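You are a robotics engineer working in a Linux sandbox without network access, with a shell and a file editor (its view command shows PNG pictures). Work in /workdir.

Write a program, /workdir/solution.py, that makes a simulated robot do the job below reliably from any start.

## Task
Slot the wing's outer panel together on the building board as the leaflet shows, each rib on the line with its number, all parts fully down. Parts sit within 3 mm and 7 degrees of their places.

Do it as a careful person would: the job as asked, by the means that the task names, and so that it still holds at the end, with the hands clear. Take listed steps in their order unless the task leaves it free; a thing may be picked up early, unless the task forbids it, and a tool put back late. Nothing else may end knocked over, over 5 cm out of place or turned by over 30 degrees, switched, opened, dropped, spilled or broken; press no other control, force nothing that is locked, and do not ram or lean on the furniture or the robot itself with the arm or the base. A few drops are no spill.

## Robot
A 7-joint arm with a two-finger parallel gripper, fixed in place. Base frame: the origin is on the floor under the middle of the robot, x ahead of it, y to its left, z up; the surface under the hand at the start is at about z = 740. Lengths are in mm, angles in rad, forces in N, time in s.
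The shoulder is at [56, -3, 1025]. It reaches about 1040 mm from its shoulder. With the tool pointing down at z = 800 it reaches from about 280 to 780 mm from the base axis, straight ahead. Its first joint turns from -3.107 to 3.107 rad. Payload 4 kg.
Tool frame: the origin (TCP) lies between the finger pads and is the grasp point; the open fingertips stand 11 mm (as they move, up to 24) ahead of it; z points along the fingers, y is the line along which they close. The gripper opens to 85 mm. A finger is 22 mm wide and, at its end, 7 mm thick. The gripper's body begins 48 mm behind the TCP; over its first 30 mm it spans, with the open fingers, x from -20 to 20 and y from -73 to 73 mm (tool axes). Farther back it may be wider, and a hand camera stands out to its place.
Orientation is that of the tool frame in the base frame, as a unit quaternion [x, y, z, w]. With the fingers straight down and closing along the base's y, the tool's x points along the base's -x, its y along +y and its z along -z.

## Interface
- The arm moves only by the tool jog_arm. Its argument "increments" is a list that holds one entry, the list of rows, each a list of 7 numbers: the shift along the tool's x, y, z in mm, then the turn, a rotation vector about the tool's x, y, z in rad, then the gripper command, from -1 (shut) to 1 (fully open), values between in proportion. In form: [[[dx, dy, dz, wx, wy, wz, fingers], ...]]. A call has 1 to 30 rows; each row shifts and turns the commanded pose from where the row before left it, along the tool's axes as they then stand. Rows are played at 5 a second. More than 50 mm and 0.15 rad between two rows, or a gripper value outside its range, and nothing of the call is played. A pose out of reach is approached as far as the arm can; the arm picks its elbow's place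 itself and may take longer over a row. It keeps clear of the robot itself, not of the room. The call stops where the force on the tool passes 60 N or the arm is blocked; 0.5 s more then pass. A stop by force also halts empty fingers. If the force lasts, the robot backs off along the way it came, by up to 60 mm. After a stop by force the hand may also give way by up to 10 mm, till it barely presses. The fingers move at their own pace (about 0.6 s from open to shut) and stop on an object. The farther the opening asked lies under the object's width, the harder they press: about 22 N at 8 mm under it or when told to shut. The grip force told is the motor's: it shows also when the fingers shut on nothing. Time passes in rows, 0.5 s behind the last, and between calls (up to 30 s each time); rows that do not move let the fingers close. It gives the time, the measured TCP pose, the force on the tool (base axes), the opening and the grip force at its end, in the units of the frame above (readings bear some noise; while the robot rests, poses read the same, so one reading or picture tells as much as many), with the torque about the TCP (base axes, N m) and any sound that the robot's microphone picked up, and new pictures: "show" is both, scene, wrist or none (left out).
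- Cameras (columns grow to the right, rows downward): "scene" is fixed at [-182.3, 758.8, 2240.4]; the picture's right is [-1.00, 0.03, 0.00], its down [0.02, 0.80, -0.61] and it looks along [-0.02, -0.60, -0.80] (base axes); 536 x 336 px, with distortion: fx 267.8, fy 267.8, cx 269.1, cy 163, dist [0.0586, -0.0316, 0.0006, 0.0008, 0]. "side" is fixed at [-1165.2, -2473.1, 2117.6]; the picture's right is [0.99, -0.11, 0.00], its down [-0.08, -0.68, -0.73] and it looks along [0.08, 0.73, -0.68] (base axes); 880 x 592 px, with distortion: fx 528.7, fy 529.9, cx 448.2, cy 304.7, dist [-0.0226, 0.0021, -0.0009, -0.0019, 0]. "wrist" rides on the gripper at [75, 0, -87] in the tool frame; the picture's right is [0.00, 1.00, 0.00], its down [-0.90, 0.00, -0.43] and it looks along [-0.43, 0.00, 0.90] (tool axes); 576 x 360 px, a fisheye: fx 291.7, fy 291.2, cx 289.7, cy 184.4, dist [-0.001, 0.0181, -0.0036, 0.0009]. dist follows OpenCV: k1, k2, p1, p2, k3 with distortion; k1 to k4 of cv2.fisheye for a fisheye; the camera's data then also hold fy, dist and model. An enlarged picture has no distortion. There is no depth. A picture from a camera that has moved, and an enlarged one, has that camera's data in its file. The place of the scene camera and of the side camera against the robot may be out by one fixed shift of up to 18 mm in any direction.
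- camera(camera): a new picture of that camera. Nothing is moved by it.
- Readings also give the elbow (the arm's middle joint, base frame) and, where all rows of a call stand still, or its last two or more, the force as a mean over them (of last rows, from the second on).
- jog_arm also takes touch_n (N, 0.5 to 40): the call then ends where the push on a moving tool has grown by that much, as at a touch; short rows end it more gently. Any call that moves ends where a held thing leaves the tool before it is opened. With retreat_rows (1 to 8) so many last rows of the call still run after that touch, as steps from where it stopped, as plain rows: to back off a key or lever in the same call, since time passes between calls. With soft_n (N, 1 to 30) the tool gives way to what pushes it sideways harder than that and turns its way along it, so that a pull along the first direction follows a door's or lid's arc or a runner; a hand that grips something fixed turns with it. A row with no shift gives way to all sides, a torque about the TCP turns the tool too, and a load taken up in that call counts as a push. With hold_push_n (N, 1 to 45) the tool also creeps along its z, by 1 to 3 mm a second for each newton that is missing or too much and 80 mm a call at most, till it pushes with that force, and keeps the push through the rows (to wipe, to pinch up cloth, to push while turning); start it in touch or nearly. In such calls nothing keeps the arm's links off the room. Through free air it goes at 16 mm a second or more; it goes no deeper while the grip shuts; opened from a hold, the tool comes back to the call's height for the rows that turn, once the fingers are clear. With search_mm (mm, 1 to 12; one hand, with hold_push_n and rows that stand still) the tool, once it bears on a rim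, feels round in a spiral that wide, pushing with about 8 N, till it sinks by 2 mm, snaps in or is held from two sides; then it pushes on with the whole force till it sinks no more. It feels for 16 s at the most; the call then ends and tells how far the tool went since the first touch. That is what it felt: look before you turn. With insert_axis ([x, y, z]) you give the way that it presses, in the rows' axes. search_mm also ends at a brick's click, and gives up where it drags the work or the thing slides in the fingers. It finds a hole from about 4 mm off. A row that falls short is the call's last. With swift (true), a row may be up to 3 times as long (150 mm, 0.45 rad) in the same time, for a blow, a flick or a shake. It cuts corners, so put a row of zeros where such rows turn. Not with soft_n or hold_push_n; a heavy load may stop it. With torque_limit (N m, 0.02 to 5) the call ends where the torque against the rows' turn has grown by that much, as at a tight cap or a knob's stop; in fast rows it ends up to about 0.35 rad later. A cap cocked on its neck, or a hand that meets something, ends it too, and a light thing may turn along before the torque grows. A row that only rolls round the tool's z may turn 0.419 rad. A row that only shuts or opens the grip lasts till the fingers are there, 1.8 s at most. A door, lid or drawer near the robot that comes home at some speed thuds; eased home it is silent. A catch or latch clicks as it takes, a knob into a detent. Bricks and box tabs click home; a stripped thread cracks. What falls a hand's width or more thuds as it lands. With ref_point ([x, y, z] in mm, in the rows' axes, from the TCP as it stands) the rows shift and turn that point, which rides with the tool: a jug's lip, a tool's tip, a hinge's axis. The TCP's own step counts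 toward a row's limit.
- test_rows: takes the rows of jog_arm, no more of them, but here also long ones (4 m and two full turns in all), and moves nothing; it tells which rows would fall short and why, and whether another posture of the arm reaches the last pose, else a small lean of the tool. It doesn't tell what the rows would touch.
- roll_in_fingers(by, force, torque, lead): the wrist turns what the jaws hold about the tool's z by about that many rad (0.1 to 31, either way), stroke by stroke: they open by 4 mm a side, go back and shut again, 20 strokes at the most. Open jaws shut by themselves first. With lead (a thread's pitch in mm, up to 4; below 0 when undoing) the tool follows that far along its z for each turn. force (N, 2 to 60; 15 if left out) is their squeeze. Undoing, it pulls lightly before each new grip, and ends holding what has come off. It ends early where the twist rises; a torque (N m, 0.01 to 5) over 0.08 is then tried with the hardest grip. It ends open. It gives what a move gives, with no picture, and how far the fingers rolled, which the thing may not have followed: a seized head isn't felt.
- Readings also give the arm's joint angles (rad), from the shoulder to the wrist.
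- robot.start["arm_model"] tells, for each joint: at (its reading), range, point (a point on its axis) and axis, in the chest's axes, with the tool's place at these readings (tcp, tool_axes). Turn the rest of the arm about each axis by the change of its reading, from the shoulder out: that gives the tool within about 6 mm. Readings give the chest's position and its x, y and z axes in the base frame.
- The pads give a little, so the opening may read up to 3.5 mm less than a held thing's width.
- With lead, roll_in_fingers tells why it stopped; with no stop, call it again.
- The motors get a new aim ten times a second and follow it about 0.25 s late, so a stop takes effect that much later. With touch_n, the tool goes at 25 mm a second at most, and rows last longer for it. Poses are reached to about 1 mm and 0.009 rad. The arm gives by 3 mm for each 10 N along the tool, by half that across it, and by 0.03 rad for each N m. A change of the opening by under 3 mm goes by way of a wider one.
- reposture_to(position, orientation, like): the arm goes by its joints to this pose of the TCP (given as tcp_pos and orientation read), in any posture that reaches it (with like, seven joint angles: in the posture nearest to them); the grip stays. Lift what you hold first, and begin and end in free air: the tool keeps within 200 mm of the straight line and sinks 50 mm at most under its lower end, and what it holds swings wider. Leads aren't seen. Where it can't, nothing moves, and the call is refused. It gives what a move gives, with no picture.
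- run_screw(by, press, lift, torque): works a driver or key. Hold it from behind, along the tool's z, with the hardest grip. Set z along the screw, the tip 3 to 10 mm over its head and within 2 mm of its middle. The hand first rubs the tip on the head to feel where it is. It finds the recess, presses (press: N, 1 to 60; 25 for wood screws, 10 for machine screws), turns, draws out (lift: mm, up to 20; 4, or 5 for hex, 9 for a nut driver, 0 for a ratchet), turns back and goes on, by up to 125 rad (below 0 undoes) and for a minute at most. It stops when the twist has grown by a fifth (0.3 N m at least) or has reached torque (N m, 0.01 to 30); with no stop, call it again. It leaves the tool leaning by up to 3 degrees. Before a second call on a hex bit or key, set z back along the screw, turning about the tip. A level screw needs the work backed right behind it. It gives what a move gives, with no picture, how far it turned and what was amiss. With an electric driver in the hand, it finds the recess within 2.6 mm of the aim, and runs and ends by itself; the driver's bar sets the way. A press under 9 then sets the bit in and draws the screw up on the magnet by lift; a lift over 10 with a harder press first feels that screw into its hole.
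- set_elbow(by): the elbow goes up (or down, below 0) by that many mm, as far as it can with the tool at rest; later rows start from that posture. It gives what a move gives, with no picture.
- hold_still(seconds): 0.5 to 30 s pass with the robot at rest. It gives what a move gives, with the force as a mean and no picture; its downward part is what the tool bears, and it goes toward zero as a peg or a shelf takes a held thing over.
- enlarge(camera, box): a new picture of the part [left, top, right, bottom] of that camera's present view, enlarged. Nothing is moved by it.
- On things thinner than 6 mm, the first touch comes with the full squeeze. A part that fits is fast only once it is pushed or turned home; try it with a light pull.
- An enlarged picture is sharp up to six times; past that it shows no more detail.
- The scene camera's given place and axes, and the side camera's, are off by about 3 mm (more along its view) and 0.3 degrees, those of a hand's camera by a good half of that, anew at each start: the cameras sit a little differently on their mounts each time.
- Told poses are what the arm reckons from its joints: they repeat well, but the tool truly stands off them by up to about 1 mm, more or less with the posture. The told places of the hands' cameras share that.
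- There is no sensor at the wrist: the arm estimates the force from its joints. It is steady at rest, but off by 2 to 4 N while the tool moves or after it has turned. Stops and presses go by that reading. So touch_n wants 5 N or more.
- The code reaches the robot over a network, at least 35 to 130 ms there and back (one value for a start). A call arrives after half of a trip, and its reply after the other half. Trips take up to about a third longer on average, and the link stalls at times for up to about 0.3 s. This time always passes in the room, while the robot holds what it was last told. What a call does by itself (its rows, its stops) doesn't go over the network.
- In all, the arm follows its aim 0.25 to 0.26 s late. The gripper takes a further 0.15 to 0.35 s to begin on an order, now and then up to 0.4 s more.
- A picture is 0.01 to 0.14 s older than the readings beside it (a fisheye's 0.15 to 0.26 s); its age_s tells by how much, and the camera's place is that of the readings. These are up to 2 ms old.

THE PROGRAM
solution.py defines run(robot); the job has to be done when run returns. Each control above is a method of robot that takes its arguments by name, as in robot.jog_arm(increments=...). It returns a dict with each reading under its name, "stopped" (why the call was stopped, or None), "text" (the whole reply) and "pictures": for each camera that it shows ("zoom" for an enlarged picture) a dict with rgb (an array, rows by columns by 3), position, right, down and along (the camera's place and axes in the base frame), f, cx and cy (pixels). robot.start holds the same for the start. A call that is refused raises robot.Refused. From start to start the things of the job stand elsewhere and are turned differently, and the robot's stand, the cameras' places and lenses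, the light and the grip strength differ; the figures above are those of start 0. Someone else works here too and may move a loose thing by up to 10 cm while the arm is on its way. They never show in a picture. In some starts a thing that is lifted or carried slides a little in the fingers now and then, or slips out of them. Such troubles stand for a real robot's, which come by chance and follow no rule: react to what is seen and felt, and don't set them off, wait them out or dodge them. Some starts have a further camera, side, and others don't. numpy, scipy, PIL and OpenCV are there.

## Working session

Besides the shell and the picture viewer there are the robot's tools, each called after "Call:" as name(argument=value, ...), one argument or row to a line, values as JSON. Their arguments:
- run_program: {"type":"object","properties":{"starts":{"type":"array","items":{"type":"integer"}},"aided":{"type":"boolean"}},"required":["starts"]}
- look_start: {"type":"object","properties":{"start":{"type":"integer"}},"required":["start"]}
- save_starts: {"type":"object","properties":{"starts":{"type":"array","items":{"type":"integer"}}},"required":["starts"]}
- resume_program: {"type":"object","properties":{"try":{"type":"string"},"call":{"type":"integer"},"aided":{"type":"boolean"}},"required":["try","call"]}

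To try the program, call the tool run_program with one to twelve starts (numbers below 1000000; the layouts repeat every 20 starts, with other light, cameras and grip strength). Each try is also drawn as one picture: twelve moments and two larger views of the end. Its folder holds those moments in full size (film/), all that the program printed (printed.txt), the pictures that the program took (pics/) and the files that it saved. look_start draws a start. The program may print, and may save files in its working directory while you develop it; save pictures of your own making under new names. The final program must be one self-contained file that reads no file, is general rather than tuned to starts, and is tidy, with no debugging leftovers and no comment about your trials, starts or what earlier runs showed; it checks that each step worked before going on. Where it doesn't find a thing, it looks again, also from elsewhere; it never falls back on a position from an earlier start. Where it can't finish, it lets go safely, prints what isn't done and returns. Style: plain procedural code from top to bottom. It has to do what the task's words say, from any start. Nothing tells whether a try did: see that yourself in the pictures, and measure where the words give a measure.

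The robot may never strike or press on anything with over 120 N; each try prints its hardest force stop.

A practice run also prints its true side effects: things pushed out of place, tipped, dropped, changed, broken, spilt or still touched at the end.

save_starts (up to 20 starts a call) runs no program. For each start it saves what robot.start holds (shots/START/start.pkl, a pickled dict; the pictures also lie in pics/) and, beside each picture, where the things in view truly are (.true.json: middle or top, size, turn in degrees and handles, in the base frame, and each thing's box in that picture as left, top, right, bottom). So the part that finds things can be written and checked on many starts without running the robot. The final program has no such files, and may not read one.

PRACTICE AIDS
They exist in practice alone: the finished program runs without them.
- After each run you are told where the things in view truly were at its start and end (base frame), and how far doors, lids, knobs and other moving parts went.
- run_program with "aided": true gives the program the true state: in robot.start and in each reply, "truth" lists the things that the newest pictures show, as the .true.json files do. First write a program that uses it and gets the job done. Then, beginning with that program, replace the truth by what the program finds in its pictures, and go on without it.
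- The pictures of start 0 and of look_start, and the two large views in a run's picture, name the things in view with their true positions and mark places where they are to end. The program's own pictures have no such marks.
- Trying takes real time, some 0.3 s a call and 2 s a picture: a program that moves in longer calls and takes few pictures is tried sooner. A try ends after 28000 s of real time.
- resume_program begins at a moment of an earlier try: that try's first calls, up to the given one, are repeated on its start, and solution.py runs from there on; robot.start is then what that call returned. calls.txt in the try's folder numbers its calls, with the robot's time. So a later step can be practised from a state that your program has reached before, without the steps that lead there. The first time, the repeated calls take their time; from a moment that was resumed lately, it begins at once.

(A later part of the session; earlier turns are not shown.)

```bash
cd /workdir && cat src/a_geom.py src/b_kit.py src/c_see.py
```

```text
"""Dry fit of the wing's outer panel on its building board.

Every part has a small solid model. Poses come from fitting the models' edges to pictures
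of the hand camera; seating is felt from the arm's height and then checked by sight.
Lengths are in mm and poses are 4 x 4 matrices. In the board's frame, which the parts share,
x runs from the root to the tip, y from the main spar to the trailing edge, and z up.
"""
import contextlib
import itertools
import time

import cv2
import numpy as np
from numpy.linalg import inv, norm
from scipy.optimize import least_squares, linear_sum_assignment
from scipy.spatial.transform import Rotation


# ---------------------------------------------------------------- poses

def frame(shift=(0, 0, 0), turn=(0, 0, 0)):
    pose = np.eye(4)
    pose[:3, :3] = Rotation.from_rotvec(turn).as_matrix()
    pose[:3, 3] = shift
    return pose


def twist(pose):
    """The shift and the rotation vector of a pose, as six numbers."""
    return np.r_[pose[:3, 3], Rotation.from_matrix(pose[:3, :3]).as_rotvec()]


def moved(pose, points):
    return np.asarray(points) @ pose[:3, :3].T + pose[:3, 3]


def raised(pose, height):
    return frame((0, 0, height)) @ pose


def turn_about(point, turn):
    return frame(point, turn) @ frame(-np.asarray(point, float))


def unit(vectors):
    return vectors / np.maximum(norm(vectors, axis=-1, keepdims=True), 1e-9)


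def wrapped(angle):
    return (angle + np.pi) % (2 * np.pi) - np.pi


def heading(vector):
    return np.arctan2(vector[1], vector[0])


# ---------------------------------------------------------------- solid models

CELL = 0.2  # grid on which a plate's outline is drawn


def within(solid, flat):
    """Which points of a plate's plane lie inside its outline."""
    cells = np.rint((flat - solid["corner"]) / CELL).astype(int)
    rows, columns = solid["mask"].shape
    return solid["mask"][cells[..., 1].clip(0, rows - 1), cells[..., 0].clip(0, columns - 1)] > 0


def spread(start, end, spacing, least=2):
    count = max(least, int(norm(end - start) / spacing))
    return start + (end - start) * ((np.arange(count) + 1) / (count + 1))[:, None]


def plate(outline, axis, low, high, hole=None, pose=np.eye(4), spacing=4):
    """An outline in two axes, drawn out along the third from low to high.

    Its edge samples hold a point, a direction and the normals of the two faces that meet
    there; its skin samples hold a point and a normal.
    """
    loops = [np.array(loop, float) for loop in (outline, hole) if loop is not None]
    corner = loops[0].min(0) - 1
    mask = np.zeros(np.rint((loops[0].max(0) + 1 - corner) / CELL).astype(int)[::-1], np.uint8)
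    cv2.fillPoly(mask, [np.rint((loop - corner) / CELL).astype(np.int32) for loop in loops], 1)
    axes = pose @ np.eye(4)[:, [a for a in range(3) if a != axis] + [axis, 3]]
    solid = {"mask": mask, "corner": corner, "axes": axes,
             "box": np.array([[*loops[0].min(0), low], [*loops[0].max(0), high]])}
    out = np.array([0, 0, 1.0])
    edges, skin = [], []
    for loop, sense in zip(loops, (1, -1)):
        ring = np.c_[loop, np.zeros(len(loop))]
        ways = unit(np.roll(ring, -1, 0) - ring)
        normals = np.cross(ways, out) * sense * np.sign(cv2.contourArea(loop.astype(np.float32), True))
        for i, (start, end) in enumerate(zip(ring, np.roll(ring, -1, 0))):
            for point in spread(start, end, spacing, 1 + (norm(end - start) > 2.5)):
                edges.append((point + low * out, ways[i], normals[i], -out))
                edges.append((point + high * out, ways[i], normals[i], out))
                skin += [(p, normals[i]) for p in spread(point + low * out, point + high * out, spacing, 1)]
            edges += [(p, out, normals[i - 1], normals[i])
                      for p in spread(start + low * out, start + high * out, spacing)]
    grid = np.array(list(itertools.product(*(spread(*solid["box"][:, [a]], spacing)[:, 0] for a in (0, 1)))))
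    inner = np.all([within(solid, grid + step) for step in ((1, 0), (-1, 0), (0, 1), (0, -1))], 0)
    for flat in grid[inner]:
        skin += [(np.r_[flat, low], -out), (np.r_[flat, high], out)]
    solid["edges"] = carried_samples(axes, np.array(edges))
    solid["skin"] = carried_samples(axes, np.array(skin))
    solid["corners"] = moved(axes, [[*flat, level] for flat in loops[0] for level in (low, high)])
    return solid


def carried_samples(pose, samples):
    result = samples @ pose[:3, :3].T
    result[:, 0] += pose[:3, 3]
    return result


def body(*solids):
    model = {key: np.concatenate([solid[key] for solid in solids]) for key in ("edges", "skin", "corners")}
    model["solids"] = solids
    model["middle"] = (model["corners"].min(0) + model["corners"].max(0)) / 2
    model["size"] = np.ptp(model["corners"], axis=0)
    model["balance"] = model["skin"][:, 0, 0].mean()
    return model


def group(members):
    """One model made of several (model, pose) members."""
    return body(*({**solid, "axes": pose @ solid["axes"], "corners": moved(pose, solid["corners"]),
                   "edges": carried_samples(pose, solid["edges"]), "skin": carried_samples(pose, solid["skin"])}
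                  for model, pose in members for solid in model["solids"]))


def oblong(left, right, low, high):
    return [(left, low), (right, low), (right, high), (left, high)]


def slot(middle, width, mouth, floor, lead=1.5):
    """The corners of a slot with a bevelled mouth, from left to right."""
    throat = mouth + np.sign(floor - mouth) * 1.3 * lead
    side = [(width / 2 + lead, mouth), (width / 2, throat), (width / 2, floor)]
    return [(middle - u, v) for u, v in side] + [(middle + u, v) for u, v in side[::-1]]


def hidden(points, eye, obstacles):
    """Which points are screened from the eye by any of the (model, pose) obstacles."""
    result = np.zeros(len(points), bool)
    for model, pose in obstacles:
        for solid in model["solids"]:
            back = inv(pose @ solid["axes"])
            starts = moved(back, points)
            ways = moved(back, eye) - starts + 1e-9
            crossings = (solid["box"][:, None] - starts) / ways
            first, last = crossings.min(0).max(1).clip(0, 1), crossings.max(0).min(1).clip(0, 1)
            hit = np.flatnonzero((first < last) & ~result)
            steps = first[hit, None] + (last - first)[hit, None] * np.linspace(0, 1, 16) ** 1.5
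            result[hit] = within(solid, starts[hit, None, :2] + steps[..., None] * ways[hit, None, :2]).any(1)
    return result


# ---------------------------------------------------------------- the kit

TABLE = 740.0
RIB_LINES = -180 + 40.0 * np.arange(10)
REAR = 62.0
LEADING = frame((0, -42.12, 0), (0, 0, 0.0347))
TRAILING = frame((0, 118.53, 0), (0, 0, -0.0898))
# A paint is a hue and its spread in degrees, and the saturation at which it fully counts.
WOOD, BROWN, RED = (37, 10, 0.22), (19, 10, 0.28), (2, 11, 0.5)
GREEN, ORANGE, BLUE = (130, 25, 0.17), (23, 11, 0.6), (226, 16, 0.34)


def spar(height):
    slots = [corner for x in RIB_LINES for corner in slot(x, 3.8, height, height / 2)]
    return body(plate([(-196, 0), (-196, height), *slots, (196, height), (196, 0)], 1, -2, 2))


def strip(section, length):
    return body(plate(section, 0, -length / 2, length / 2))


def rib(number):
    nose, tail = -44.09 + 1.39 * number, 126.2 - 3.6 * number
    top = [(nose, 13), (0.68 * nose, 22), (0.32 * nose, 27.3), (-3.9, 28.4), (-3.4, 27.7), (-3.4, 23),
           (3.4, 23), (3.4, 27.7), (4.4, 29), *(slot(14, 3.8, 29, 19, 1) if number <= 3 else []), (20, 29)]
    top += [(21.6, 27.5), (21.6, 20.5), (50.4, 20.5), (50.4, 24)] if number in (6, 7) else [(40, 26)]
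    top += [(58.2, 22.4), (59.1, 21.2), (59.1, 16.5), (64.9, 16.5), (64.9, 20.9), (tail, 9.5)]
    bottom = [(nose, 0), *slot(0, 4.8, 0, 9), *slot(REAR, 4.8, 0, 6), (tail, 0)]
    hole = [(36 + 13.6 * np.cos(a), 11 + 5.5 * np.sin(a)) for a in np.arange(12) * np.pi / 6]
    return body(plate(top + bottom[::-1], 1, -1.5, 1.5, hole))


def brace():
    slots = [corner for x in (-40, 0, 40) for corner in slot(x, 3.8, 0, 6)]
    return body(plate([(-52, 16), (-52, 0), *slots, (52, 0), (52, 16)], 1, -1.5, 1.5))


def tray():
    half = np.array([(18.1, -19), (18.1, -14), (26, -14), (26, 14), (18.1, 14), (18.1, 19)])
    return body(plate([*half, *-half], 2, 0, 3, oblong(-11.8, 11.8, -6.3, 6.3)))


def servo():
    ring = np.array([(np.cos(a), np.sin(a)) for a in np.arange(12) * np.pi / 6])
    return body(plate(oblong(-11.5, 11.5, -6, 6), 2, 1, 26), plate(oblong(-16, 16, -6, 6), 2, 16, 18),
                plate(5.6 * ring + (5.5, 0), 2, 26, 28.5), plate(2.35 * ring + (5.5, 0), 2, 28.5, 31))


def building_board():
    """The board's red blocks, with its printed lines as ink samples and the slab that bears them."""
    blocks = []
    for line, apart, height, end, stop in ((frame(), 5.78, 8, 200.1, 28), (frame((0, REAR, 0)), 5.78, 5, 200.1, 21),
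                                           (LEADING, 8.91, 4, 200.7, 7), (TRAILING, 14.9, 3, 201.4, 7)):
        places = [((x / line[0, 0], side * apart, 0), 0, height) for x in (-80, 120) for side in (-1, 1)]
        places += [((side * end, 0, 0), np.pi / 2, stop) for side in (-1, 1)]
        for place, yaw, tall in places:
            pose = line @ frame(place, (0, 0, yaw))
            blocks += [plate(oblong(-6, 6, -3.5, 3.5), 2, 0, tall, pose=pose),
                       plate(oblong(-4, 4, -1.5, 1.5), 2, tall + 3.8, tall + 4, pose=pose)]
    lines = [((0.993 * x + side, -28, 0), (0.993 * x + side, 88, 0)) for x in RIB_LINES for side in (-1.87, 1.87)]
    lines += [((-192, y, 0), (192, y, 0)) for y in (-1.43, 2.52, 59.72, 63.91)]
    ink = [(point, unit(end - start), (0, 0, 1), (0, 0, 0)) for start, end in np.array(lines)
           for point in spread(start, end, 4)]
    return {**body(*blocks), "ink": np.array(ink), "slab": body(plate(oblong(-218, 218, -64, 152), 2, -15, 0))}


def hand_shape(gap):
    """The gripper in the tool's frame, a little oversize, as far as it blocks the camera's view."""
    inner, tip = gap / 2 - 0.3, finger_reach(gap) + 0.5
    finger = np.array([(inner, tip), (inner + 8, tip), (inner + 16, tip - 10), (inner + 16, tip - 40), (inner, tip - 40)])
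    links = np.array([(inner + 1, tip - 42), (inner + 24, tip - 38), (70, -62), (70, -90), (4, -90), (4, -60)])
    return body(*(plate(outline * (side, 1), 0, -half, half, spacing=200)
                  for outline, half in ((finger, 12.5), (links, 20)) for side in (-1, 1)),
                plate(oblong(-45, 45, -90, -50), 0, -22, 22, spacing=200))


def finger_reach(gap):
    """How far the fingertips stand ahead of the TCP at this opening."""
    return np.interp(gap, (0, 13, 28, 43, 64, 85), (24.3, 24.7, 24.1, 22.5, 18.3, 11.3))


def kit():
    """The parts of each of the leaflet's steps.

    A part's x runs along it and the fingers close along its y. home is its pose on the board, and
    entry the height over that from which it can meet something. grip is its thickness, and the
    x and z on it that the fingertips go to. store names the rack that it comes in, and bay its place
    there; stand will be its pose there. rack tells where it is now: in its store, on the "board", or,
    while it is loose, None.
    """
    def part(name, model, paint, home, entry, grip, store, bay=0):
        return {"name": name, "model": model, "paint": paint, "home": home, "entry": entry,
                "grip": grip, "store": store, "rack": store, "bay": bay, "pose": None}

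    nose = [(-4, 0), (5, 0), (5, 13), (0.7, 12), (-3, 9), (-5, 5)]
    wedge = [(-11, 0), (11, 0), (11, 3.3), (-11, 9.5)]
    top, cap = strip(oblong(-3, 3, 0, 6), 392), strip(oblong(-2.5, 2.5, 0, 4.5), 392)
    return [[part("main spar", spar(18), WOOD, frame(), 35, (4, 0, 3), "strips", 0),
             part("rear spar", spar(12), WOOD, frame((0, REAR, 0)), 28, (4, 0, 2.5), "strips", 69)],
            [part("leading edge", strip(nose, 391), WOOD, LEADING, 14, (10, 0, 1), "strips", 45),
             part("trailing edge", strip(wedge, 391), WOOD, TRAILING, 14, (22, 0, -1), "strips", 97)],
            [part(f"rib {k + 1}", rib(k + 1), WOOD, frame((x, -0.4, 0), (0, 0, np.pi / 2)), 21, (3, 25, 8), "ribs")
             for k, x in enumerate(RIB_LINES)],
            [part("brace", brace(), GREEN, frame((-140, 13.8, 13)), 19, (3, -20, 7), "brace")],
            [part("servo tray", tray(), ORANGE, frame((40, 35.6, 20.5)), 10, (38, 0, -4), "tray")],
            [part("servo", servo(), BLUE, frame((40, 35.8, 7.5)), 18, (12, 0, 17.5), "servo")],
            [part("top spar", top, BLUE, frame((0, 0, 23)), 12, (6, 0, -2), "strips", 124),
             part("thin spar cap", cap, BROWN, frame((0, REAR - 0.2, 16.5)), 12, (5, 0, -2), "strips", 22)]]


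# ---------------------------------------------------------------- seeing

MOUNT = frame((75, 0, -87.1), (0, -0.4445, 0)) @ frame(turn=(0, 0, np.pi / 2))  # the hand camera on the tool


def camera_pose(picture):
    axes = np.column_stack([picture[key] for key in ("right", "down", "along")])
    return frame(picture["position"], Rotation.from_matrix(axes).as_rotvec())


def white_of(pictures):
    """The camera's colour cast, from the brighter and paler part of its pictures."""
    pixels = np.concatenate([picture["rgb"][::4, ::4].reshape(-1, 3) for picture in pictures]) + 1.0
    pixels = pixels[(pixels.max(1) < 252) & (pixels.min(1) > 0.7 * pixels.max(1))]
    pixels = pixels[pixels.sum(1) >= np.percentile(pixels.sum(1), 60)]
    return np.median(pixels / pixels.mean(1, keepdims=True), axis=0)


def make_view(picture, eye, white, screens):
    """A picture with its camera, its maps of edges, ink lines and colours, and what blocks it."""
    rgb = cv2.GaussianBlur((picture["rgb"] / white).astype(np.float32), (0, 0), 0.8)
    level = cv2.GaussianBlur(rgb.mean(2), (0, 0), 8) + 30
    dx, dy = (cv2.Sobel(rgb, -1, *order, scale=1 / 8) / level[..., None] for order in ((1, 0), (0, 1)))
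    xx, xy, yy = (dx * dx).mean(2), (dx * dy).mean(2), (dy * dy).mean(2)
    faint = max(0.008 ** 2, 5 * np.median(xx + yy))
    red = cv2.GaussianBlur(rgb[..., 0], (0, 0), max(0.7, picture["f"] / 600))
    ink = np.dstack([cv2.Sobel(red, -1, *order) / level for order in ((2, 0), (1, 1), (0, 2))])
    return {"eye": eye, "f": picture["f"], "centre": np.array([picture["cx"], picture["cy"]]),
            "size": np.array(rgb.shape[1::-1]), "screens": screens,
            "edges": np.dstack([xx, xy, yy]) / faint,
            "ink": ink / max(0.015, 5 * np.median(abs(ink))),
            "grain": np.dstack([xx - yy, 2 * xy]) / (xx + yy + 4 * faint)[..., None],
            "hsv": cv2.cvtColor(rgb + 8, cv2.COLOR_RGB2HSV)}


def likeness(view, paint):
    hue, spread_of_hue, saturation = paint
    off = ((view["hsv"][..., 0] - hue + 180) % 360 - 180) / spread_of_hue
    return np.exp(-0.5 * off ** 2) * (2 * view["hsv"][..., 1] / saturation - 1).clip(0, 1)


def to_pixels(view, points):
    """Pixels of points that are given in the camera's frame."""
    return view["centre"] + view["f"] * points[..., :2] / np.maximum(points[..., 2:], 1)


def values_at(image, pixels, method=cv2.INTER_LINEAR):
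    return cv2.remap(image, pixels.astype(np.float32), None, method)


def in_sight(samples, pose, view, obstacles):
    """Those edge or ink samples of a model that should show in the view."""
    placed = carried_samples(pose, samples)
    eye = view["eye"][:3, 3]
    facing = np.einsum("ijk,ik->ij", placed[:, 2:], unit(eye - placed[:, 0]))
    sharp = (samples[:, 2] * samples[:, 3]).sum(1) < 0.7
    pixels = to_pixels(view, moved(inv(view["eye"]), placed[:, 0]))
    shown = (facing.max(1) > 0.05) & (sharp | (facing.min(1) < 0)) & ((pixels > 4) & (pixels < view["size"] - 5)).all(1)
    clear = placed[shown, 0] + 0.4 * unit(placed[shown, 2] + placed[shown, 3])
    return samples[shown][~hidden(clear, eye, [*obstacles, *view["screens"]])]


def lines_near(samples, pose, view, kind, painted, freedom, pivot):
    """The clearest lines of the picture that run alongside each sample, as far off as the freedom allows.

    Gives rows that tell how a twist about the pivot shifts each sample, the lines' offsets,
    both in multiples of the measuring noise, and how clear each line is, from 0 to 1.
    An edge counts for little unless the thing's paint shows just inside it.
    """
    to_camera = inv(view["eye"]) @ pose
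    points = samples[:, 0]
    rays = points - inv(to_camera)[:3, 3]
    across = unit(np.cross(rays, samples[:, 1]))
    rows = np.c_[across, np.cross(points - pivot, across)]
    noise = np.hypot(0.12, 0.4 * norm(rays, axis=1, keepdims=True) / view["f"])
    steps = (2.5 * norm(rows * freedom, axis=1, keepdims=True).clip(0, 4) + 4 * noise) * np.linspace(-1, 1, 121)
    pixels = to_pixels(view, moved(to_camera, points[:, None] + steps[..., None] * across[:, None]))
    tensors = values_at(view[kind], pixels, cv2.INTER_CUBIC)
    nx, ny = unit(across @ to_camera[:2, :3].T).T
    strength = np.einsum("ijk,ik->ij", tensors, np.c_[nx * nx, 2 * nx * ny, ny * ny])
    peaks = (strength == cv2.dilate(strength, np.ones((1, 7)))) & (strength > 0.7 * (tensors[..., 0] + tensors[..., 2]))
    peaks[:, [0, -1]] = False
    clarity = peaks * (1 - 1 / np.sqrt(strength.clip(1)))
    if kind == "edges":
        inward = -np.sign(((samples[:, 2] + samples[:, 3]) * across).sum(1, keepdims=True)) * np.c_[nx, ny]
        clarity *= (3 * values_at(painted, pixels + 2.5 * inward[:, None])).clip(0.3, 1)
    best = np.argsort(-clarity, axis=1)[:, :6]
    return rows / noise, np.take_along_axis(steps / noise, best, 1), np.take_along_axis(clarity, best, 1)


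def best_twist(rows, offsets, clarity, trials, freedom, so_far):
    """Draws each trial twist to the lines nearest to it. Gives the best, and the share of samples on a line."""
    prior = np.diag((1 + len(rows) / 100) / np.square(freedom))
    telling = ((rows @ inv(rows.T @ rows + prior)) * rows).sum(1)
    telling = (telling / telling.mean()).clip(0.5, 4)
    for scale in (4, 3, 2, 2, 1.5, 1.2, 1.2):
        misses = offsets - (trials @ rows.T)[..., None]
        pulls = clarity / (1 + (misses / scale) ** 2)
        miss, pull = np.take_along_axis(misses, pulls.argmax(2)[..., None], 2)[..., 0], pulls.max(2)
        weighted = rows.T * (telling * pull / (1 + (miss / scale) ** 2))[:, None]
        drive = weighted @ miss[..., None] - ((so_far + trials) @ prior)[..., None]
        trials = trials + np.linalg.solve(weighted @ rows + prior, drive)[..., 0]
    best = np.argmax(pull @ telling - 0.7 * (so_far + trials) ** 2 @ prior.diagonal())
    return trials[best], float(np.average((abs(miss[best]) < 2) & (pull[best] > 0), weights=telling))


def fit(thing, pose, views, obstacles, freedom, pivot=None):
    """Refines a pose on the edges in the views. Gives it with the share of the edges that agree.

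    freedom is the pose's uncertainty along and about the model's axes through the pivot.
    """
    model, paints = thing["model"], [likeness(view, thing["paint"]) for view in views]
    pivot = model["middle"] if pivot is None else pivot
    start, change = pose, np.zeros(6)
    for count, width in ((150, 1.0), (20, 0.2), (1, 0.0)):
        found = []
        for (view, painted), kind in itertools.product(zip(views, paints), sorted({"edges", "ink"} & set(model))):
            samples = in_sight(model[kind], pose, view, [(model, pose), *obstacles])
            if len(samples) > 5:
                found.append(lines_near(samples, pose, view, kind, painted, width * np.array(freedom), pivot))
        if not found:
            return start, 0.0
        trials = np.random.default_rng(0).normal(size=(count, 6)) * freedom * np.linspace(0, 1.5 * width, count)[:, None]
        step, agreement = best_twist(*map(np.concatenate, zip(*found)), trials, freedom, change)
        change += step
        pose = start @ frame(change[:3]) @ turn_about(pivot, change[3:])
    return pose, agreement


def best_fit(thing, poses, *how):
    """The best of the fits from several poses, of which the first is the likeliest."""
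    fits = [fit(thing, pose, *how) for pose in poses]
    best = max(fits, key=lambda result: result[1])
    return best if best[1] > fits[0][1] + 0.05 else fits[0]
```

```bash
cd /workdir && cat src/d_search.py src/e_arm.py
```

```text
def thinned(samples, count):
    return samples[np.random.default_rng(0).permutation(len(samples))[:count]]


def top_marks(model, pose, count):
    """What a model shows from above, about its middle: points on it, points just off it, and weighted edges."""
    skin, edges, up, itself = model["skin"], model["edges"], pose[2, :3], [(model, np.eye(4))]
    skin = thinned(skin[skin[:, 1] @ up > 0.5], 3 * count)
    on = skin[~hidden(skin[:, 0] + 0.5 * skin[:, 1], 1e4 * up, itself), 0][:count]
    edges = edges[((edges[:, 2:] @ up).max(1) > 0.5) & ((edges[:, 2:] @ up).min(1) < 0.5)]
    edges = edges[~hidden(edges[:, 0] + 0.5 * (edges[:, 2] + edges[:, 3]), 1e4 * up, itself)]
    lengthwise = abs(edges[:, 1, 0]) > 0.5
    kinds = [thinned(edges[lengthwise], count), thinned(edges[~lengthwise], count // 2)]
    weights = np.concatenate([np.full(len(kind), share / len(kind)) for kind, share in zip(kinds, (0.6, 0.4))])
    edges = np.concatenate(kinds)
    off = edges[:, 0] + 3 * unit(np.cross(up, np.cross(edges[:, 2] + edges[:, 3], up)))
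    off = thinned(off[~hidden(off - 30 * up, 1e4 * up, itself)], count // 2)
    return {"points": np.concatenate([on, off, edges[:, 0], edges[:, 0] + edges[:, 1]]) - model["middle"],
            "cuts": np.cumsum([len(on), len(off), len(edges)]), "weights": weights}


def uncovered(view, obstacles):
    """1 for the pixels that are clear of the obstacles and of a border round them, else 0."""
    free = np.ones(view["size"][::-1], np.float32)
    for model, pose in obstacles:
        for solid in model["solids"]:
            corners = moved(inv(view["eye"]) @ pose, solid["corners"])
            hull = cv2.convexHull(to_pixels(view, corners).clip(-2e4, 2e4).round().astype(np.int32))
            border = int(5 * view["f"] / max(150, corners[:, 2].mean())) + 1
            cv2.polylines(cv2.fillConvexPoly(free, hull, 0), [hull], True, 0, border)
    return free


def clue_map(view, paint, others):
    """Channels: how much of the paint shows off the other things, the edges' grain (two), and what is in sight."""
    painted, seen = likeness(view, paint) * uncovered(view, others), uncovered(view, view["screens"])
    return np.dstack([painted, view["grain"], seen]) * seen[..., None]


def painted_spots(view, clues, height):
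    """Where a paint shows, taken to be at this height."""
    rows, columns = np.nonzero(clues[..., 0] > 0.5)
    rays = np.c_[(np.c_[columns, rows] - view["centre"]) / view["f"], np.ones(len(rows))] @ view["eye"][:3, :3].T
    return view["eye"][:3, 3] + rays * (height - view["eye"][2, 3]) / rays[:, 2:]


def place_of(model, pose):
    """A pose as the search handles it: the x, y and z of the model's middle, then yaw, pitch and roll."""
    return np.r_[moved(pose, model["middle"]), Rotation.from_matrix(pose[:3, :3]).as_euler("ZYX")]


def pose_at(model, place):
    return frame(place[:3], Rotation.from_euler("ZYX", place[3:]).as_rotvec()) @ frame(-model["middle"])


def ratings(marks, places, views, maps):
    """How well the marks suit the views at each of the places."""
    on, off, edges = marks["cuts"]
    result = []
    for batch in np.array_split(places, len(places) // 4000 + 1):
        turns = Rotation.from_euler("ZYX", batch[:, 3:]).as_matrix()
        world = (marks["points"] @ turns.swapaxes(1, 2) + batch[:, None, :3]).astype(np.float32)
        paint, grain, seen = 0, 0, 0
        for view, clues in zip(views, maps):
            pixels = to_pixels(view, moved(inv(view["eye"]).astype(np.float32), world))
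            found = values_at(clues, pixels[:, :edges])
            ax, ay = np.moveaxis(pixels[:, edges:] - pixels[:, off:edges], -1, 0)
            across = (ay * ay - ax * ax) * found[:, off:, 1] - 2 * ax * ay * found[:, off:, 2]
            paint, grain, seen = paint + found[..., 0], grain + across / (ax * ax + ay * ay + 1e-9), seen + found[..., 3]
        paint, grain, seen = paint / seen.clip(1), grain / seen[:, off:].clip(1), seen.clip(0, 1)
        colour = paint[:, :on].mean(1) - 0.4 * paint[:, on:off].mean(1)
        shown = seen.mean(1).clip(0.75)
        result.append(colour.clip(0) / shown * (0.3 + grain @ marks["weights"] / shown))
    return np.concatenate(result)


def leaders(places, scores, apart, count):
    """The best places that are not too like one another."""
    order = np.argsort(-scores)
    return order[np.sort(np.unique(np.rint(places[order] / apart), axis=0, return_index=True)[1])[:count]]


def search(thing, pose, views, others=(), shift=950, turn=np.pi, loose=False):
    """Slides and turns a thing to where the views show it best. Gives the pose and its rating.

    With a wide shift it is tried wherever its paint shows. Only a loose thing may also rise and tilt.
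    """
    model, random = thing["model"], np.random.default_rng(0)
    start, marks, finer = place_of(model, pose), top_marks(model, pose, 24), top_marks(model, pose, 80)
    length, girth = norm(model["size"]), norm(model["size"][1:])
    scale = np.array([1, 1, 1, 3 / length, 3 / length, 2 / girth])
    span = np.array([shift, shift, 18 * loose, turn, min(0.3, 25 / length) * loose, 0.5 * loose])
    places = start + span * random.uniform(-1, 1, (40000 if shift > 50 else 12000 if loose else 3000, 6))
    clues = [clue_map(view, thing["paint"], others) for view in views]
    if shift > 50:
        spots = np.concatenate([painted_spots(view, clue, start[2]) for view, clue in zip(views, clues)])
        spots = spots[norm(spots - start[:3], axis=1) < shift]
        if len(spots) == 0:
            return pose, 0.0
        on = random.choice(marks["points"][:marks["cuts"][0]], len(places))
        places[:, :2] = (random.choice(spots, len(places)) - Rotation.from_euler("ZYX", places[:, 3:]).apply(on))[:, :2]
    for step in (3, 3, 2, 2, 1, 1, 0.5, 0.3) if shift > 10 else (1, 0.5, 0.3, 0.2):
        maps = [cv2.GaussianBlur(clue, (0, 0), 0.1 + 0.5 * step * view["f"] / (view["eye"][2, 3] - start[2]))
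                for view, clue in zip(views, clues)]
        places = places.clip(start - 1.7 * span, start + 1.7 * span)
        if loose:
            ups = Rotation.from_euler("ZYX", places[:, 3:]).as_matrix()[:, 2]
            places[:, 2] = places[:, 2].clip(TABLE - 1 + (ups @ (model["middle"] - model["corners"]).T).max(1))
        scores = ratings(marks, places, views, maps)
        places, marks = places[leaders(places, scores, 4 * step * scale, 40 if step > 0.5 else 12)], finer
        best, slides = places[0], np.arange(-min(shift, 90), min(shift, 90), step)
        jumps = random.standard_t(1.5, (40, *places.shape)).clip(-15, 15) * scale * step / (2 + loose)
        ways = [(np.cos(yaw), np.sin(yaw), 0, 0, 0, 0) for yaw in (best[3], best[3] + np.pi / 2)]
        places = np.concatenate([places, *(places + jumps), *(best + np.outer(slides, way) for way in ways)])
    return pose_at(model, best), float(scores.max())


# ---------------------------------------------------------------- moving

SHOULDER = np.array([60.0, 0.0, 1025.0])
WRIST = (0, 0, -309.5)  # in the tool's frame
UPPER_ARM, FOREARM = 420.8, 314.3
STRETCH = (258, 724)  # least and most distance from the shoulder to the wrist
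LEAST_BEND = 0.35  # a straighter wrist may flip over


def upright(position, yaw, pitch=0.0):
    """The tool pointing down, with its camera side towards yaw; pitch swings the fingers that way."""
    return frame(position, (0, 0, yaw)) @ frame(turn=(np.pi, 0, 0)) @ frame(turn=(0, pitch, 0))


def to_polar(pose):
    offset, yaw = pose[:3, 3] - SHOULDER, heading(pose[:3, 0])
    lean = twist(inv(upright(offset, yaw)) @ pose)[3:]
    return np.r_[norm(offset[:2]), heading(offset), offset[2], wrapped(yaw - heading(offset)), lean]


def from_polar(radius, azimuth, height, yaw, *lean):
    position = SHOULDER + (radius * np.cos(azimuth), radius * np.sin(azimuth), height)
    return upright(position, azimuth + yaw) @ frame(turn=lean)


def overreach(pose):
    """By how much a pose of the tool puts the wrist too far from the shoulder, or (below 0) too near."""
    arm = moved(pose, WRIST) - SHOULDER
    stretch = np.clip(norm(arm), *STRETCH)
    slope = np.arccos((stretch ** 2 + FOREARM ** 2 - UPPER_ARM ** 2) / (2 * stretch * FOREARM)) - np.arcsin(unit(arm)[2])
    bend = np.arccos(pose[:2, 2] @ unit(arm[:2])) - slope
    return norm(arm) - stretch + 200 * min(0, bend - LEAST_BEND)


def lean_to_reach(pose, pivot):
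    """The least turn about the pivot that brings a pose of the tool within the arm's reach."""
    axis = unit(np.cross(pose[:3, 3] - SHOULDER, (0, 0, 1))) * np.sign(overreach(pose))
    for angle in np.arange(0, 0.7, 0.005):
        if overreach(turn_about(pivot, angle * axis) @ pose) == 0:
            break
    return turn_about(pivot, angle * axis)


def reachable(pose):
    return lean_to_reach(pose, pose[:3, 3]) @ pose


def take_reading(cell, reading):
    cell["reading"] = reading
    cell["tool"] = frame(reading["tcp_pos"], Rotation.from_quat(reading["orientation"]).as_rotvec())


def track_aim(cell):
    """Corrects the pose that the arm is believed to aim at, by recursive least squares on the readings.

    Rows are relative, so a small error in that pose's orientation would grow with the distance gone.
    Gives False if the reading is too far off to be such an error.
    """
    rows, noise = np.eye(6), np.diag(np.repeat((0.5, 0.004), 3) ** 2)
    rows[:3, 3:] = np.cross(np.eye(3), cell["aim"][:3, 3]).T
    error = np.r_[(cell["tool"] - cell["aim"])[:3, 3], twist(cell["tool"] @ inv(cell["aim"]))[3:]]
    cell["evidence"] = 0.9 * cell["evidence"] + rows.T @ inv(noise) @ rows
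    step = np.linalg.solve(cell["evidence"], rows.T @ inv(noise) @ error)
    cell["aim"] = frame(step[:3], step[3:]) @ cell["aim"]
    return error @ inv(noise) @ (error - rows @ step) < 50


def reset_aim(cell):
    cell["aim"], cell["evidence"] = cell["tool"], np.zeros((6, 6))
    track_aim(cell)


def play(cell, poses, gap=None, rest=0, **options):
    """Takes the tool through the poses, one a row, with the fingers set to this gap. True if it got there."""
    cell["gap"] = cell["gap"] if gap is None else gap
    poses = [cell["aim"], *poses]
    poses += poses[-1:] * rest
    rows = [[*twist(inv(a) @ b).tolist(), min(1.0, cell["gap"] / 42.5 - 1)] for a, b in zip(poses, poses[1:])]
    for first in range(0, len(rows), 30):
        take_reading(cell, cell["robot"].jog_arm(increments=[rows[first:first + 30]], **options))
        if cell["reading"]["stopped"]:
            break
    cell["aim"] = poses[-1]
    arrived = not cell["reading"]["stopped"] and norm((cell["tool"] - cell["aim"])[:3, 3]) < 10
    if arrived and norm((poses[-1] - poses[0])[:3, 3]) > 15:
        arrived = track_aim(cell)
    if not arrived:
        note("SHORT", tw(inv(cell["aim"]) @ cell["tool"]))
        reset_aim(cell)
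    return arrived


def move(cell, *targets, pace=40, **options):
    """Goes through the targets in arcs round the robot, at pace mm a row."""
    poses = []
    for start, end in itertools.pairwise(map(to_polar, [cell["aim"], *targets])):
        change = end - start
        length = norm(change[:3] * (1, max(start[0], end[0]), 1))
        count = int(max(length / pace, (abs(change[1] + change[3]) + norm(change[4:])) / 0.14)) + 1
        poses += [from_polar(*place) for place in np.linspace(start, end, count + 1)[1:]]
    return play(cell, poses, **options)


def go_high(cell, target, gap=None):
    """Goes to the target without passing lower than a safe height on the way."""
    safe = TABLE + 105
    ends = [reachable(raised(pose, safe - pose[2, 3])) for pose in (cell["aim"], target) if pose[2, 3] < safe]
    return move(cell, *ends, target, gap=gap, rest=1)


def tidy_posture(cell, limit=0.8):
    """Brings the elbow back over the line from the shoulder to the hand, if it has wandered off."""
    joints, azimuth = cell["reading"]["joint angles"], float(to_polar(cell["aim"])[1])
    if abs(joints[2]) < limit and joints[5] > 0:
        return
    pose = from_polar(480, azimuth, TABLE + 220 - SHOULDER[2], 0, 0, 0, 0)
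    go_high(cell, pose)
    with contextlib.suppress(cell["robot"].Refused):
        take_reading(cell, cell["robot"].reposture_to(
            position=pose[:3, 3].tolist(), orientation=Rotation.from_matrix(pose[:3, :3]).as_quat().tolist(),
            like=[azimuth, 0.48, 0, 1.52, 0, 1.14, 0]))
        reset_aim(cell)


# ---------------------------------------------------------------- looking

def photograph(cell, points=None, margin=12):
    """An enlarged picture from the hand camera that holds the points, or the widest useful one."""
    lens = cell["robot"].start["pictures"]["wrist"]
    size, centre = np.array(lens["rgb"].shape[1::-1]), np.array([lens["cx"], lens["cy"]])
    low, high = centre - 200, centre + 200
    if points is not None:
        rays = moved(inv(cell["tool"] @ MOUNT), points)
        pixels = centre + lens["f"] * unit(rays[:, :2]) * np.arccos(unit(rays)[:, 2:])
        low, high = pixels.min(0) - margin, pixels.max(0) + margin
    low = low.clip((centre - 220).clip(0), size - 60)
    box = np.r_[low, high.clip(low + 60, np.minimum(centre + 220, size))]
    time.sleep(0.6)  # a picture is older than its readings, so the arm must have been at rest a while
    return cell["robot"].enlarge(camera="wrist", box=box.astype(int).tolist())["pictures"]["zoom"]


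def view_of(cell, picture):
    tool = camera_pose(picture) @ inv(MOUNT)
    hand = (hand_shape(cell["reading"]["finger_gap"]), tool)
    return {**make_view(picture, tool @ MOUNT @ cell["lens error"], cell["white"], [hand]), "tool": tool}


def vantage(point, yaw, distance, pitch=0.0, aside=0.0):
    """A pose of the tool from which the camera sees the point just over the fingers."""
    pose = upright((0, 0, 0), yaw, pitch)
    pose[:3, 3] = point - moved(pose @ MOUNT, distance * unit(np.array([aside, -0.12, 1])))
    return lean_to_reach(pose, point) @ pose


def outward(axis, point):
    """The heading of an axis through the point, taken the way round that leads away from the robot."""
    return heading(axis if axis[:2] @ (point - SHOULDER)[:2] > 0 else -axis)


def inspect(cell, model, pose, pitch, aside, margin):
    """Goes where the whole of a thing shows from close by, and takes a view of it."""
    middle, length = moved(pose, model["middle"]), model["size"][0]
    yaw = outward(np.cross(pose[:3, 0], (0, 0, 1)) if length > 250 else pose[:3, 0], middle)
    go_high(cell, vantage(middle, yaw, min(225, 125 + 0.4 * length) + margin, pitch, aside), gap=0)
    return view_of(cell, photograph(cell, moved(pose, model["corners"]), margin))


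def overview(cell, model, pose, margin=35):
    """A view of a thing from high above, with the fingers out of the way."""
    middle = moved(pose, model["middle"])
    go_high(cell, vantage(middle, heading(middle - SHOULDER), 400, 0.35), gap=85)
    return view_of(cell, photograph(cell, moved(pose, model["corners"]), margin))
```

```bash
cd /workdir && cat src/f_find.py
```

```text
# ---------------------------------------------------------------- finding things

# Freedoms of a fit: along and about a model's x, y and z.
ON_ITS_BASE = (3, 3, 0.7, 0.0005, 0.0005, 0.03)
IN_ITS_RACK = (1.5, 1, 0.5, 0.01, 0.002, 0.02)
SET_DOWN = (1.5, 1, 2, 0.02, 0.02, 0.01)
FALLEN = (1.5, 1, 1.5, 0.1, 0.02, 0.01)
IN_THE_HAND = (2.5, 0.3, 1, 0.01, 0.01, 0.005)
UNCALIBRATED = (2, 2, 3, 0.01, 0.01, 0.01)
CALIBRATED = (0.5, 0.5, 0.3, 0.001, 0.001, 0.002)
FANS = ((440, 0.0), (360, 0.3), (500, -0.3))  # radius and turn of each survey of the table
RACK_HEIGHTS = {"strips": 12, "ribs": 6, "brace": 4, "tray": 14, "servo": 0}


def things(cell):
    return [cell["board"], *cell["parts"]]


def shapes(cell, but=()):
    """The models and poses of all things whose places are known."""
    return [(thing["model"], thing["pose"]) for thing in things(cell)
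            if thing["pose"] is not None and not thing.get("lost") and not any(thing is other for other in but)]


def contents(cell, rack):
    return [thing for thing in things(cell) if thing["rack"] == rack]


def survey(cell, radius, turn):
    """Views from above in a fan over the table."""
    azimuths = np.radians([-35, 0, 35, 70]) + turn
    pictures = []
    for azimuth in azimuths[::-1] if to_polar(cell["aim"])[1] > azimuths.mean() else azimuths:
        go_high(cell, from_polar(radius, azimuth, TABLE + 370 - SHOULDER[2], 0, 0, 0.4, 0), gap=85)
        pictures.append(photograph(cell))
    cell.setdefault("white", white_of(pictures))
    return [view_of(cell, picture) for picture in pictures]


def find_board(cell, views):
    """Finds the board's exact pose, and how the camera sits on the hand, from views all round it."""
    board, pairs = cell["board"], []
    guess, rating = search(board, frame((0, 0, TABLE + 14)), views)
    note("board", rating)
    if rating < 0.1:
        return
    for x, yaw, pitch, distance in ((-60, 1.5, 0, 170), (-70, 0, 0, 170), (20, 0, 0.5, 220),
                                    (110, 0, 0, 170), (100, -1.5, 0, 170), (20, -1.5, 0.5, 200)):
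        go_high(cell, vantage(moved(guess, (x, 20, 0)), heading(guess[:3, 1]) + yaw, distance, pitch))
        view = view_of(cell, photograph(cell))
        pose, _ = search(board, guess, [view], shift=6, turn=0.02)
        built = [(part["model"], pose @ part["home"]) for part in contents(cell, "board")[1:]]
        pose, agreement = fit(board, pose, [view], built, UNCALIBRATED)
        if agreement > 0.4:
            pairs.append((view["eye"], inv(view["eye"]) @ pose))
    if len(pairs) < 4:
        return

    def mismatch(values):
        error, pose = frame(values[:3], values[3:6]), guess @ frame(values[6:9], values[9:])
        gaps = [twist(inv(pose) @ eye @ error @ seen) / (0.3, 0.3, 0.4, 0.0015, 0.0015, 0.001) for eye, seen in pairs]
        return np.r_[np.ravel(gaps), values[:6] / (1.5, 1.5, 2.5, 0.003, 0.003, 0.003), pose[2, :2] / 0.001]

    values = least_squares(mismatch, np.zeros(12), loss="soft_l1", x_scale="jac").x
    note("lens", len(pairs), values * np.tile([1, 1, 1, 1e3, 1e3, 1e3], 2), abs(mismatch(values)).max())
    cell["lens error"] = cell["lens error"] @ frame(values[:3], values[3:6])
    for thing in contents(cell, "board"):
        thing["pose"] = guess @ frame(values[6:9], values[9:]) @ thing["home"]


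def locate(cell, thing, pose, views, others, **limits):
    """Finds a thing in the views, then makes sure of it from right above. Gives its pose and that view."""
    model, ruled_out = thing["model"], []
    for _ in range(3):
        guess, rating = search(thing, pose, views, [*others, *ruled_out], **limits)
        if rating < 0.1:
            break
        view = overview(cell, model, guess)
        found, rating = search(thing, pose, [view], others, **limits)
        found, agreement = fit(thing, found, [view], [], ON_ITS_BASE)
        note("locate", thing.get("name"), twist(found), rating, agreement)
        if rating > 0.25 and agreement > 0.35:
            return found, view
        ruled_out.append((model, guess))
    return None, None


def find_ribs(cell, views):
    """Finds the rack of ribs and tells them apart by their lengths."""
    ribs = contents(cell, "ribs")
    bays = [frame((0, 28 * (k - 4.5), 0)) for k in range(-1, 11)]
    rack = {"model": group((ribs[7]["model"], bay) for bay in bays[1:-1]), "paint": WOOD}
    pose, view = locate(cell, rack, frame((0, 0, TABLE + RACK_HEIGHTS["ribs"])), views, shapes(cell))
    if pose is None:
        return
    clues = cv2.GaussianBlur(clue_map(view, WOOD, []), (0, 0), 1.0)
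    options = []
    for turned in (pose, pose @ turn_about(rack["model"]["middle"], (0, 0, np.pi))):
        slides = np.arange(-24, 24, 0.6)
        shifts = np.array([[*turned[:2, :2] @ (slide, bay[1, 3] + side), 0, 0, 0, 0]
                           for slide in slides for bay in bays for side in (-0.6, 0, 0.6)])
        table = np.array([ratings(top_marks(model, turned, 200), place_of(model, turned) + shifts, [view], [clues])
                          for model in (part["model"] for part in ribs)])
        for slide, scores in zip(slides, table.reshape(10, len(slides), len(bays), 3).max(3).swapaxes(0, 1)):
            pairing = linear_sum_assignment(scores, maximize=True)
            options.append((scores[pairing].mean(), turned @ frame((slide, 0, 0)), pairing[1]))
    _, pose, order = max(options, key=lambda option: option[0])
    for part, k in zip(ribs, order):
        part["pose"] = part["stand"] = pose @ bays[k]


def find_rack(cell, rack, views):
    parts = contents(cell, rack)
    paint = parts[0]["paint"]
    model = group((part["model"], frame((0, part["bay"], 0))) for part in parts if part["paint"] == paint)
    pose, _ = locate(cell, {"model": model, "paint": paint}, frame((0, 0, TABLE + RACK_HEIGHTS[rack])), views, shapes(cell))
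    if pose is not None:
        for part in parts:
            part["pose"] = part["stand"] = pose @ frame((0, part["bay"], 0))


def take_stock(cell):
    """Finds the board and all the parts, surveying the table anew while any is missing."""
    for fan in FANS:
        views = survey(cell, *fan)
        if cell["board"]["pose"] is None:
            find_board(cell, views)
        for rack in RACK_HEIGHTS:
            if cell["board"]["pose"] is None or contents(cell, rack)[0]["pose"] is not None:
                continue
            if rack == "ribs":
                find_ribs(cell, views)
            else:
                find_rack(cell, rack, views)
        if all(part["pose"] is not None for part in cell["parts"]):
            return True
    return False


def shift_rack(cell, rack, change):
    """Keeps up with a rack that has moved: the parts in it, and the places where others stood in it."""
    for part in cell["parts"]:
        if part["store"] == rack:
            part["stand"] = change @ part["stand"]
        if part["rack"] == rack:
            part["pose"] = part["stand"]


def follow(cell, part, views):
    """Finds again a part's rack that has been moved with all that is in it."""
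    mates, back = contents(cell, part["rack"]), inv(part["pose"])
    model = group((mate["model"], back @ mate["pose"]) for mate in mates if mate["paint"] == part["paint"])
    pose, _ = locate(cell, {"model": model, "paint": part["paint"]}, part["pose"], views, shapes(cell, mates),
                     shift=300, turn=1.2 if len(mates) > 1 else np.pi)
    if pose is not None:
        shift_rack(cell, part["rack"], pose @ back)
    return pose is not None


def lies_at(model, pose, expected, slack=2.8):
    return norm(moved(pose, model["corners"]) - moved(expected, model["corners"]), axis=1).max() < slack


def lookalikes(cell, part):
    return shapes(cell, [thing for thing in things(cell) if thing is part or thing["paint"] != part["paint"]])


def examine(cell, part):
    """Looks closely at where a part should be and, if it is clearly there, takes its exact pose."""
    model, expected = part["model"], part["pose"]
    angles = [(0.1, 0), (0.7, 0)] if model["size"][0] > 250 else [(0.1, 0.3 * (model["size"][0] > 100))]
    views = [inspect(cell, model, expected, pitch, aside, 25) for pitch, aside in angles[:1 if part["rack"] else 2]]
    nearby, rating = search(part, expected, views, lookalikes(cell, part), shift=6, turn=0.03)
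    pose, agreement = best_fit(part, [expected, nearby], views, shapes(cell, [part]),
                               IN_ITS_RACK if part["rack"] else SET_DOWN)
    note("see" if part["rack"] else "check", part["name"], tw(inv(expected) @ pose), rating, agreement, cell["reading"]["time"])
    slack = {None: 2.8, "ribs": 8}.get(part["rack"], 30)  # a rib that is farther off may be its neighbour
    if rating < 0.3 or agreement < 0.52 or not lies_at(model, pose, expected, slack):
        return False
    if part["rack"]:
        drift = moved(pose, model["middle"]) - moved(expected, model["middle"])
        shift_rack(cell, part["rack"], frame(drift * (1, 1, 0)))
        part["stand"] = pose
    part["pose"] = pose
    return True


def resting_rolls(model):
    """A thing that is taller than it is thick may also come to lie on either side."""
    return (0, np.pi / 2, -np.pi / 2) if model["size"][2] > 1.1 * model["size"][1] else (0,)


def study(cell, part, guess):
    """Finds how a part lies near the guess, whichever side is up, from three close views."""
    model, others = part["model"], lookalikes(cell, part)
    views = [inspect(cell, model, guess, pitch, aside, 50) for pitch, aside in ((0, 0.3), (0, -0.3), (0.6, 0))]
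    x, y, _, yaw, _, _ = place_of(model, guess)
    found = [search(part, guess, views, others, shift=1, turn=0)]
    found += [search(part, pose_at(model, (x, y, TABLE + 22, yaw + turn, 0, roll)), views, others,
                     shift=max(20, model["size"][0] / 8), turn=0.25, loose=True)
              for turn in np.arange(0, 6, np.pi if model["size"][0] > 60 else np.pi / 2) for roll in resting_rolls(model)]
    note("study", part["name"], np.array([rating for _, rating in found]) * 100)
    least = max(0.35, 0.75 * max(rating for _, rating in found))
    poses = [pose for pose, rating in found if rating > least]
    if not poses:
        return False
    pose, agreement = best_fit(part, poses, views, shapes(cell, [part]), FALLEN)
    note("studied", place_of(model, pose) * (1, 1, 1, 57.3, 57.3, 57.3), agreement, cell["reading"]["time"])
    if agreement > 0.55:
        part["pose"], part["rack"] = pose, None
    return agreement > 0.55


def hunt(cell, part, views, distance):
    """Looks for a part that has got loose, up to about this distance from where it was."""
    model, ruled_out = part["model"], shapes(cell, [part])
    x, y = place_of(model, part["pose"])[:2]
    for _ in range(2):
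        found = [search(part, pose_at(model, (x, y, TABLE + 22, 0, 0, roll)), views, ruled_out, distance, loose=True)
                 for roll in resting_rolls(model)]
        guess, rating = max(found, key=lambda result: result[1])
        note("hunt", part["name"], place_of(model, guess) * (1, 1, 1, 57.3, 57.3, 57.3), rating)
        if rating < 0.15:
            break
        if study(cell, part, guess):
            return True
        ruled_out.append((model, guess))
    return False


def find(cell, part):
    """Makes sure of where a part is, looking ever more widely if it isn't where it was left."""
    if examine(cell, part) or not part["rack"] and study(cell, part, part["pose"]):
        return True
    trouble(cell, part, "not there")
    for fan, distance in ((None, 150), (FANS[0], 200), (FANS[1], 400)):
        views = survey(cell, *fan) if fan else [overview(cell, part["model"], part["pose"], 130)]
        if part["rack"] and follow(cell, part, views) and examine(cell, part) or hunt(cell, part, views, distance):
            return True
    return False
```

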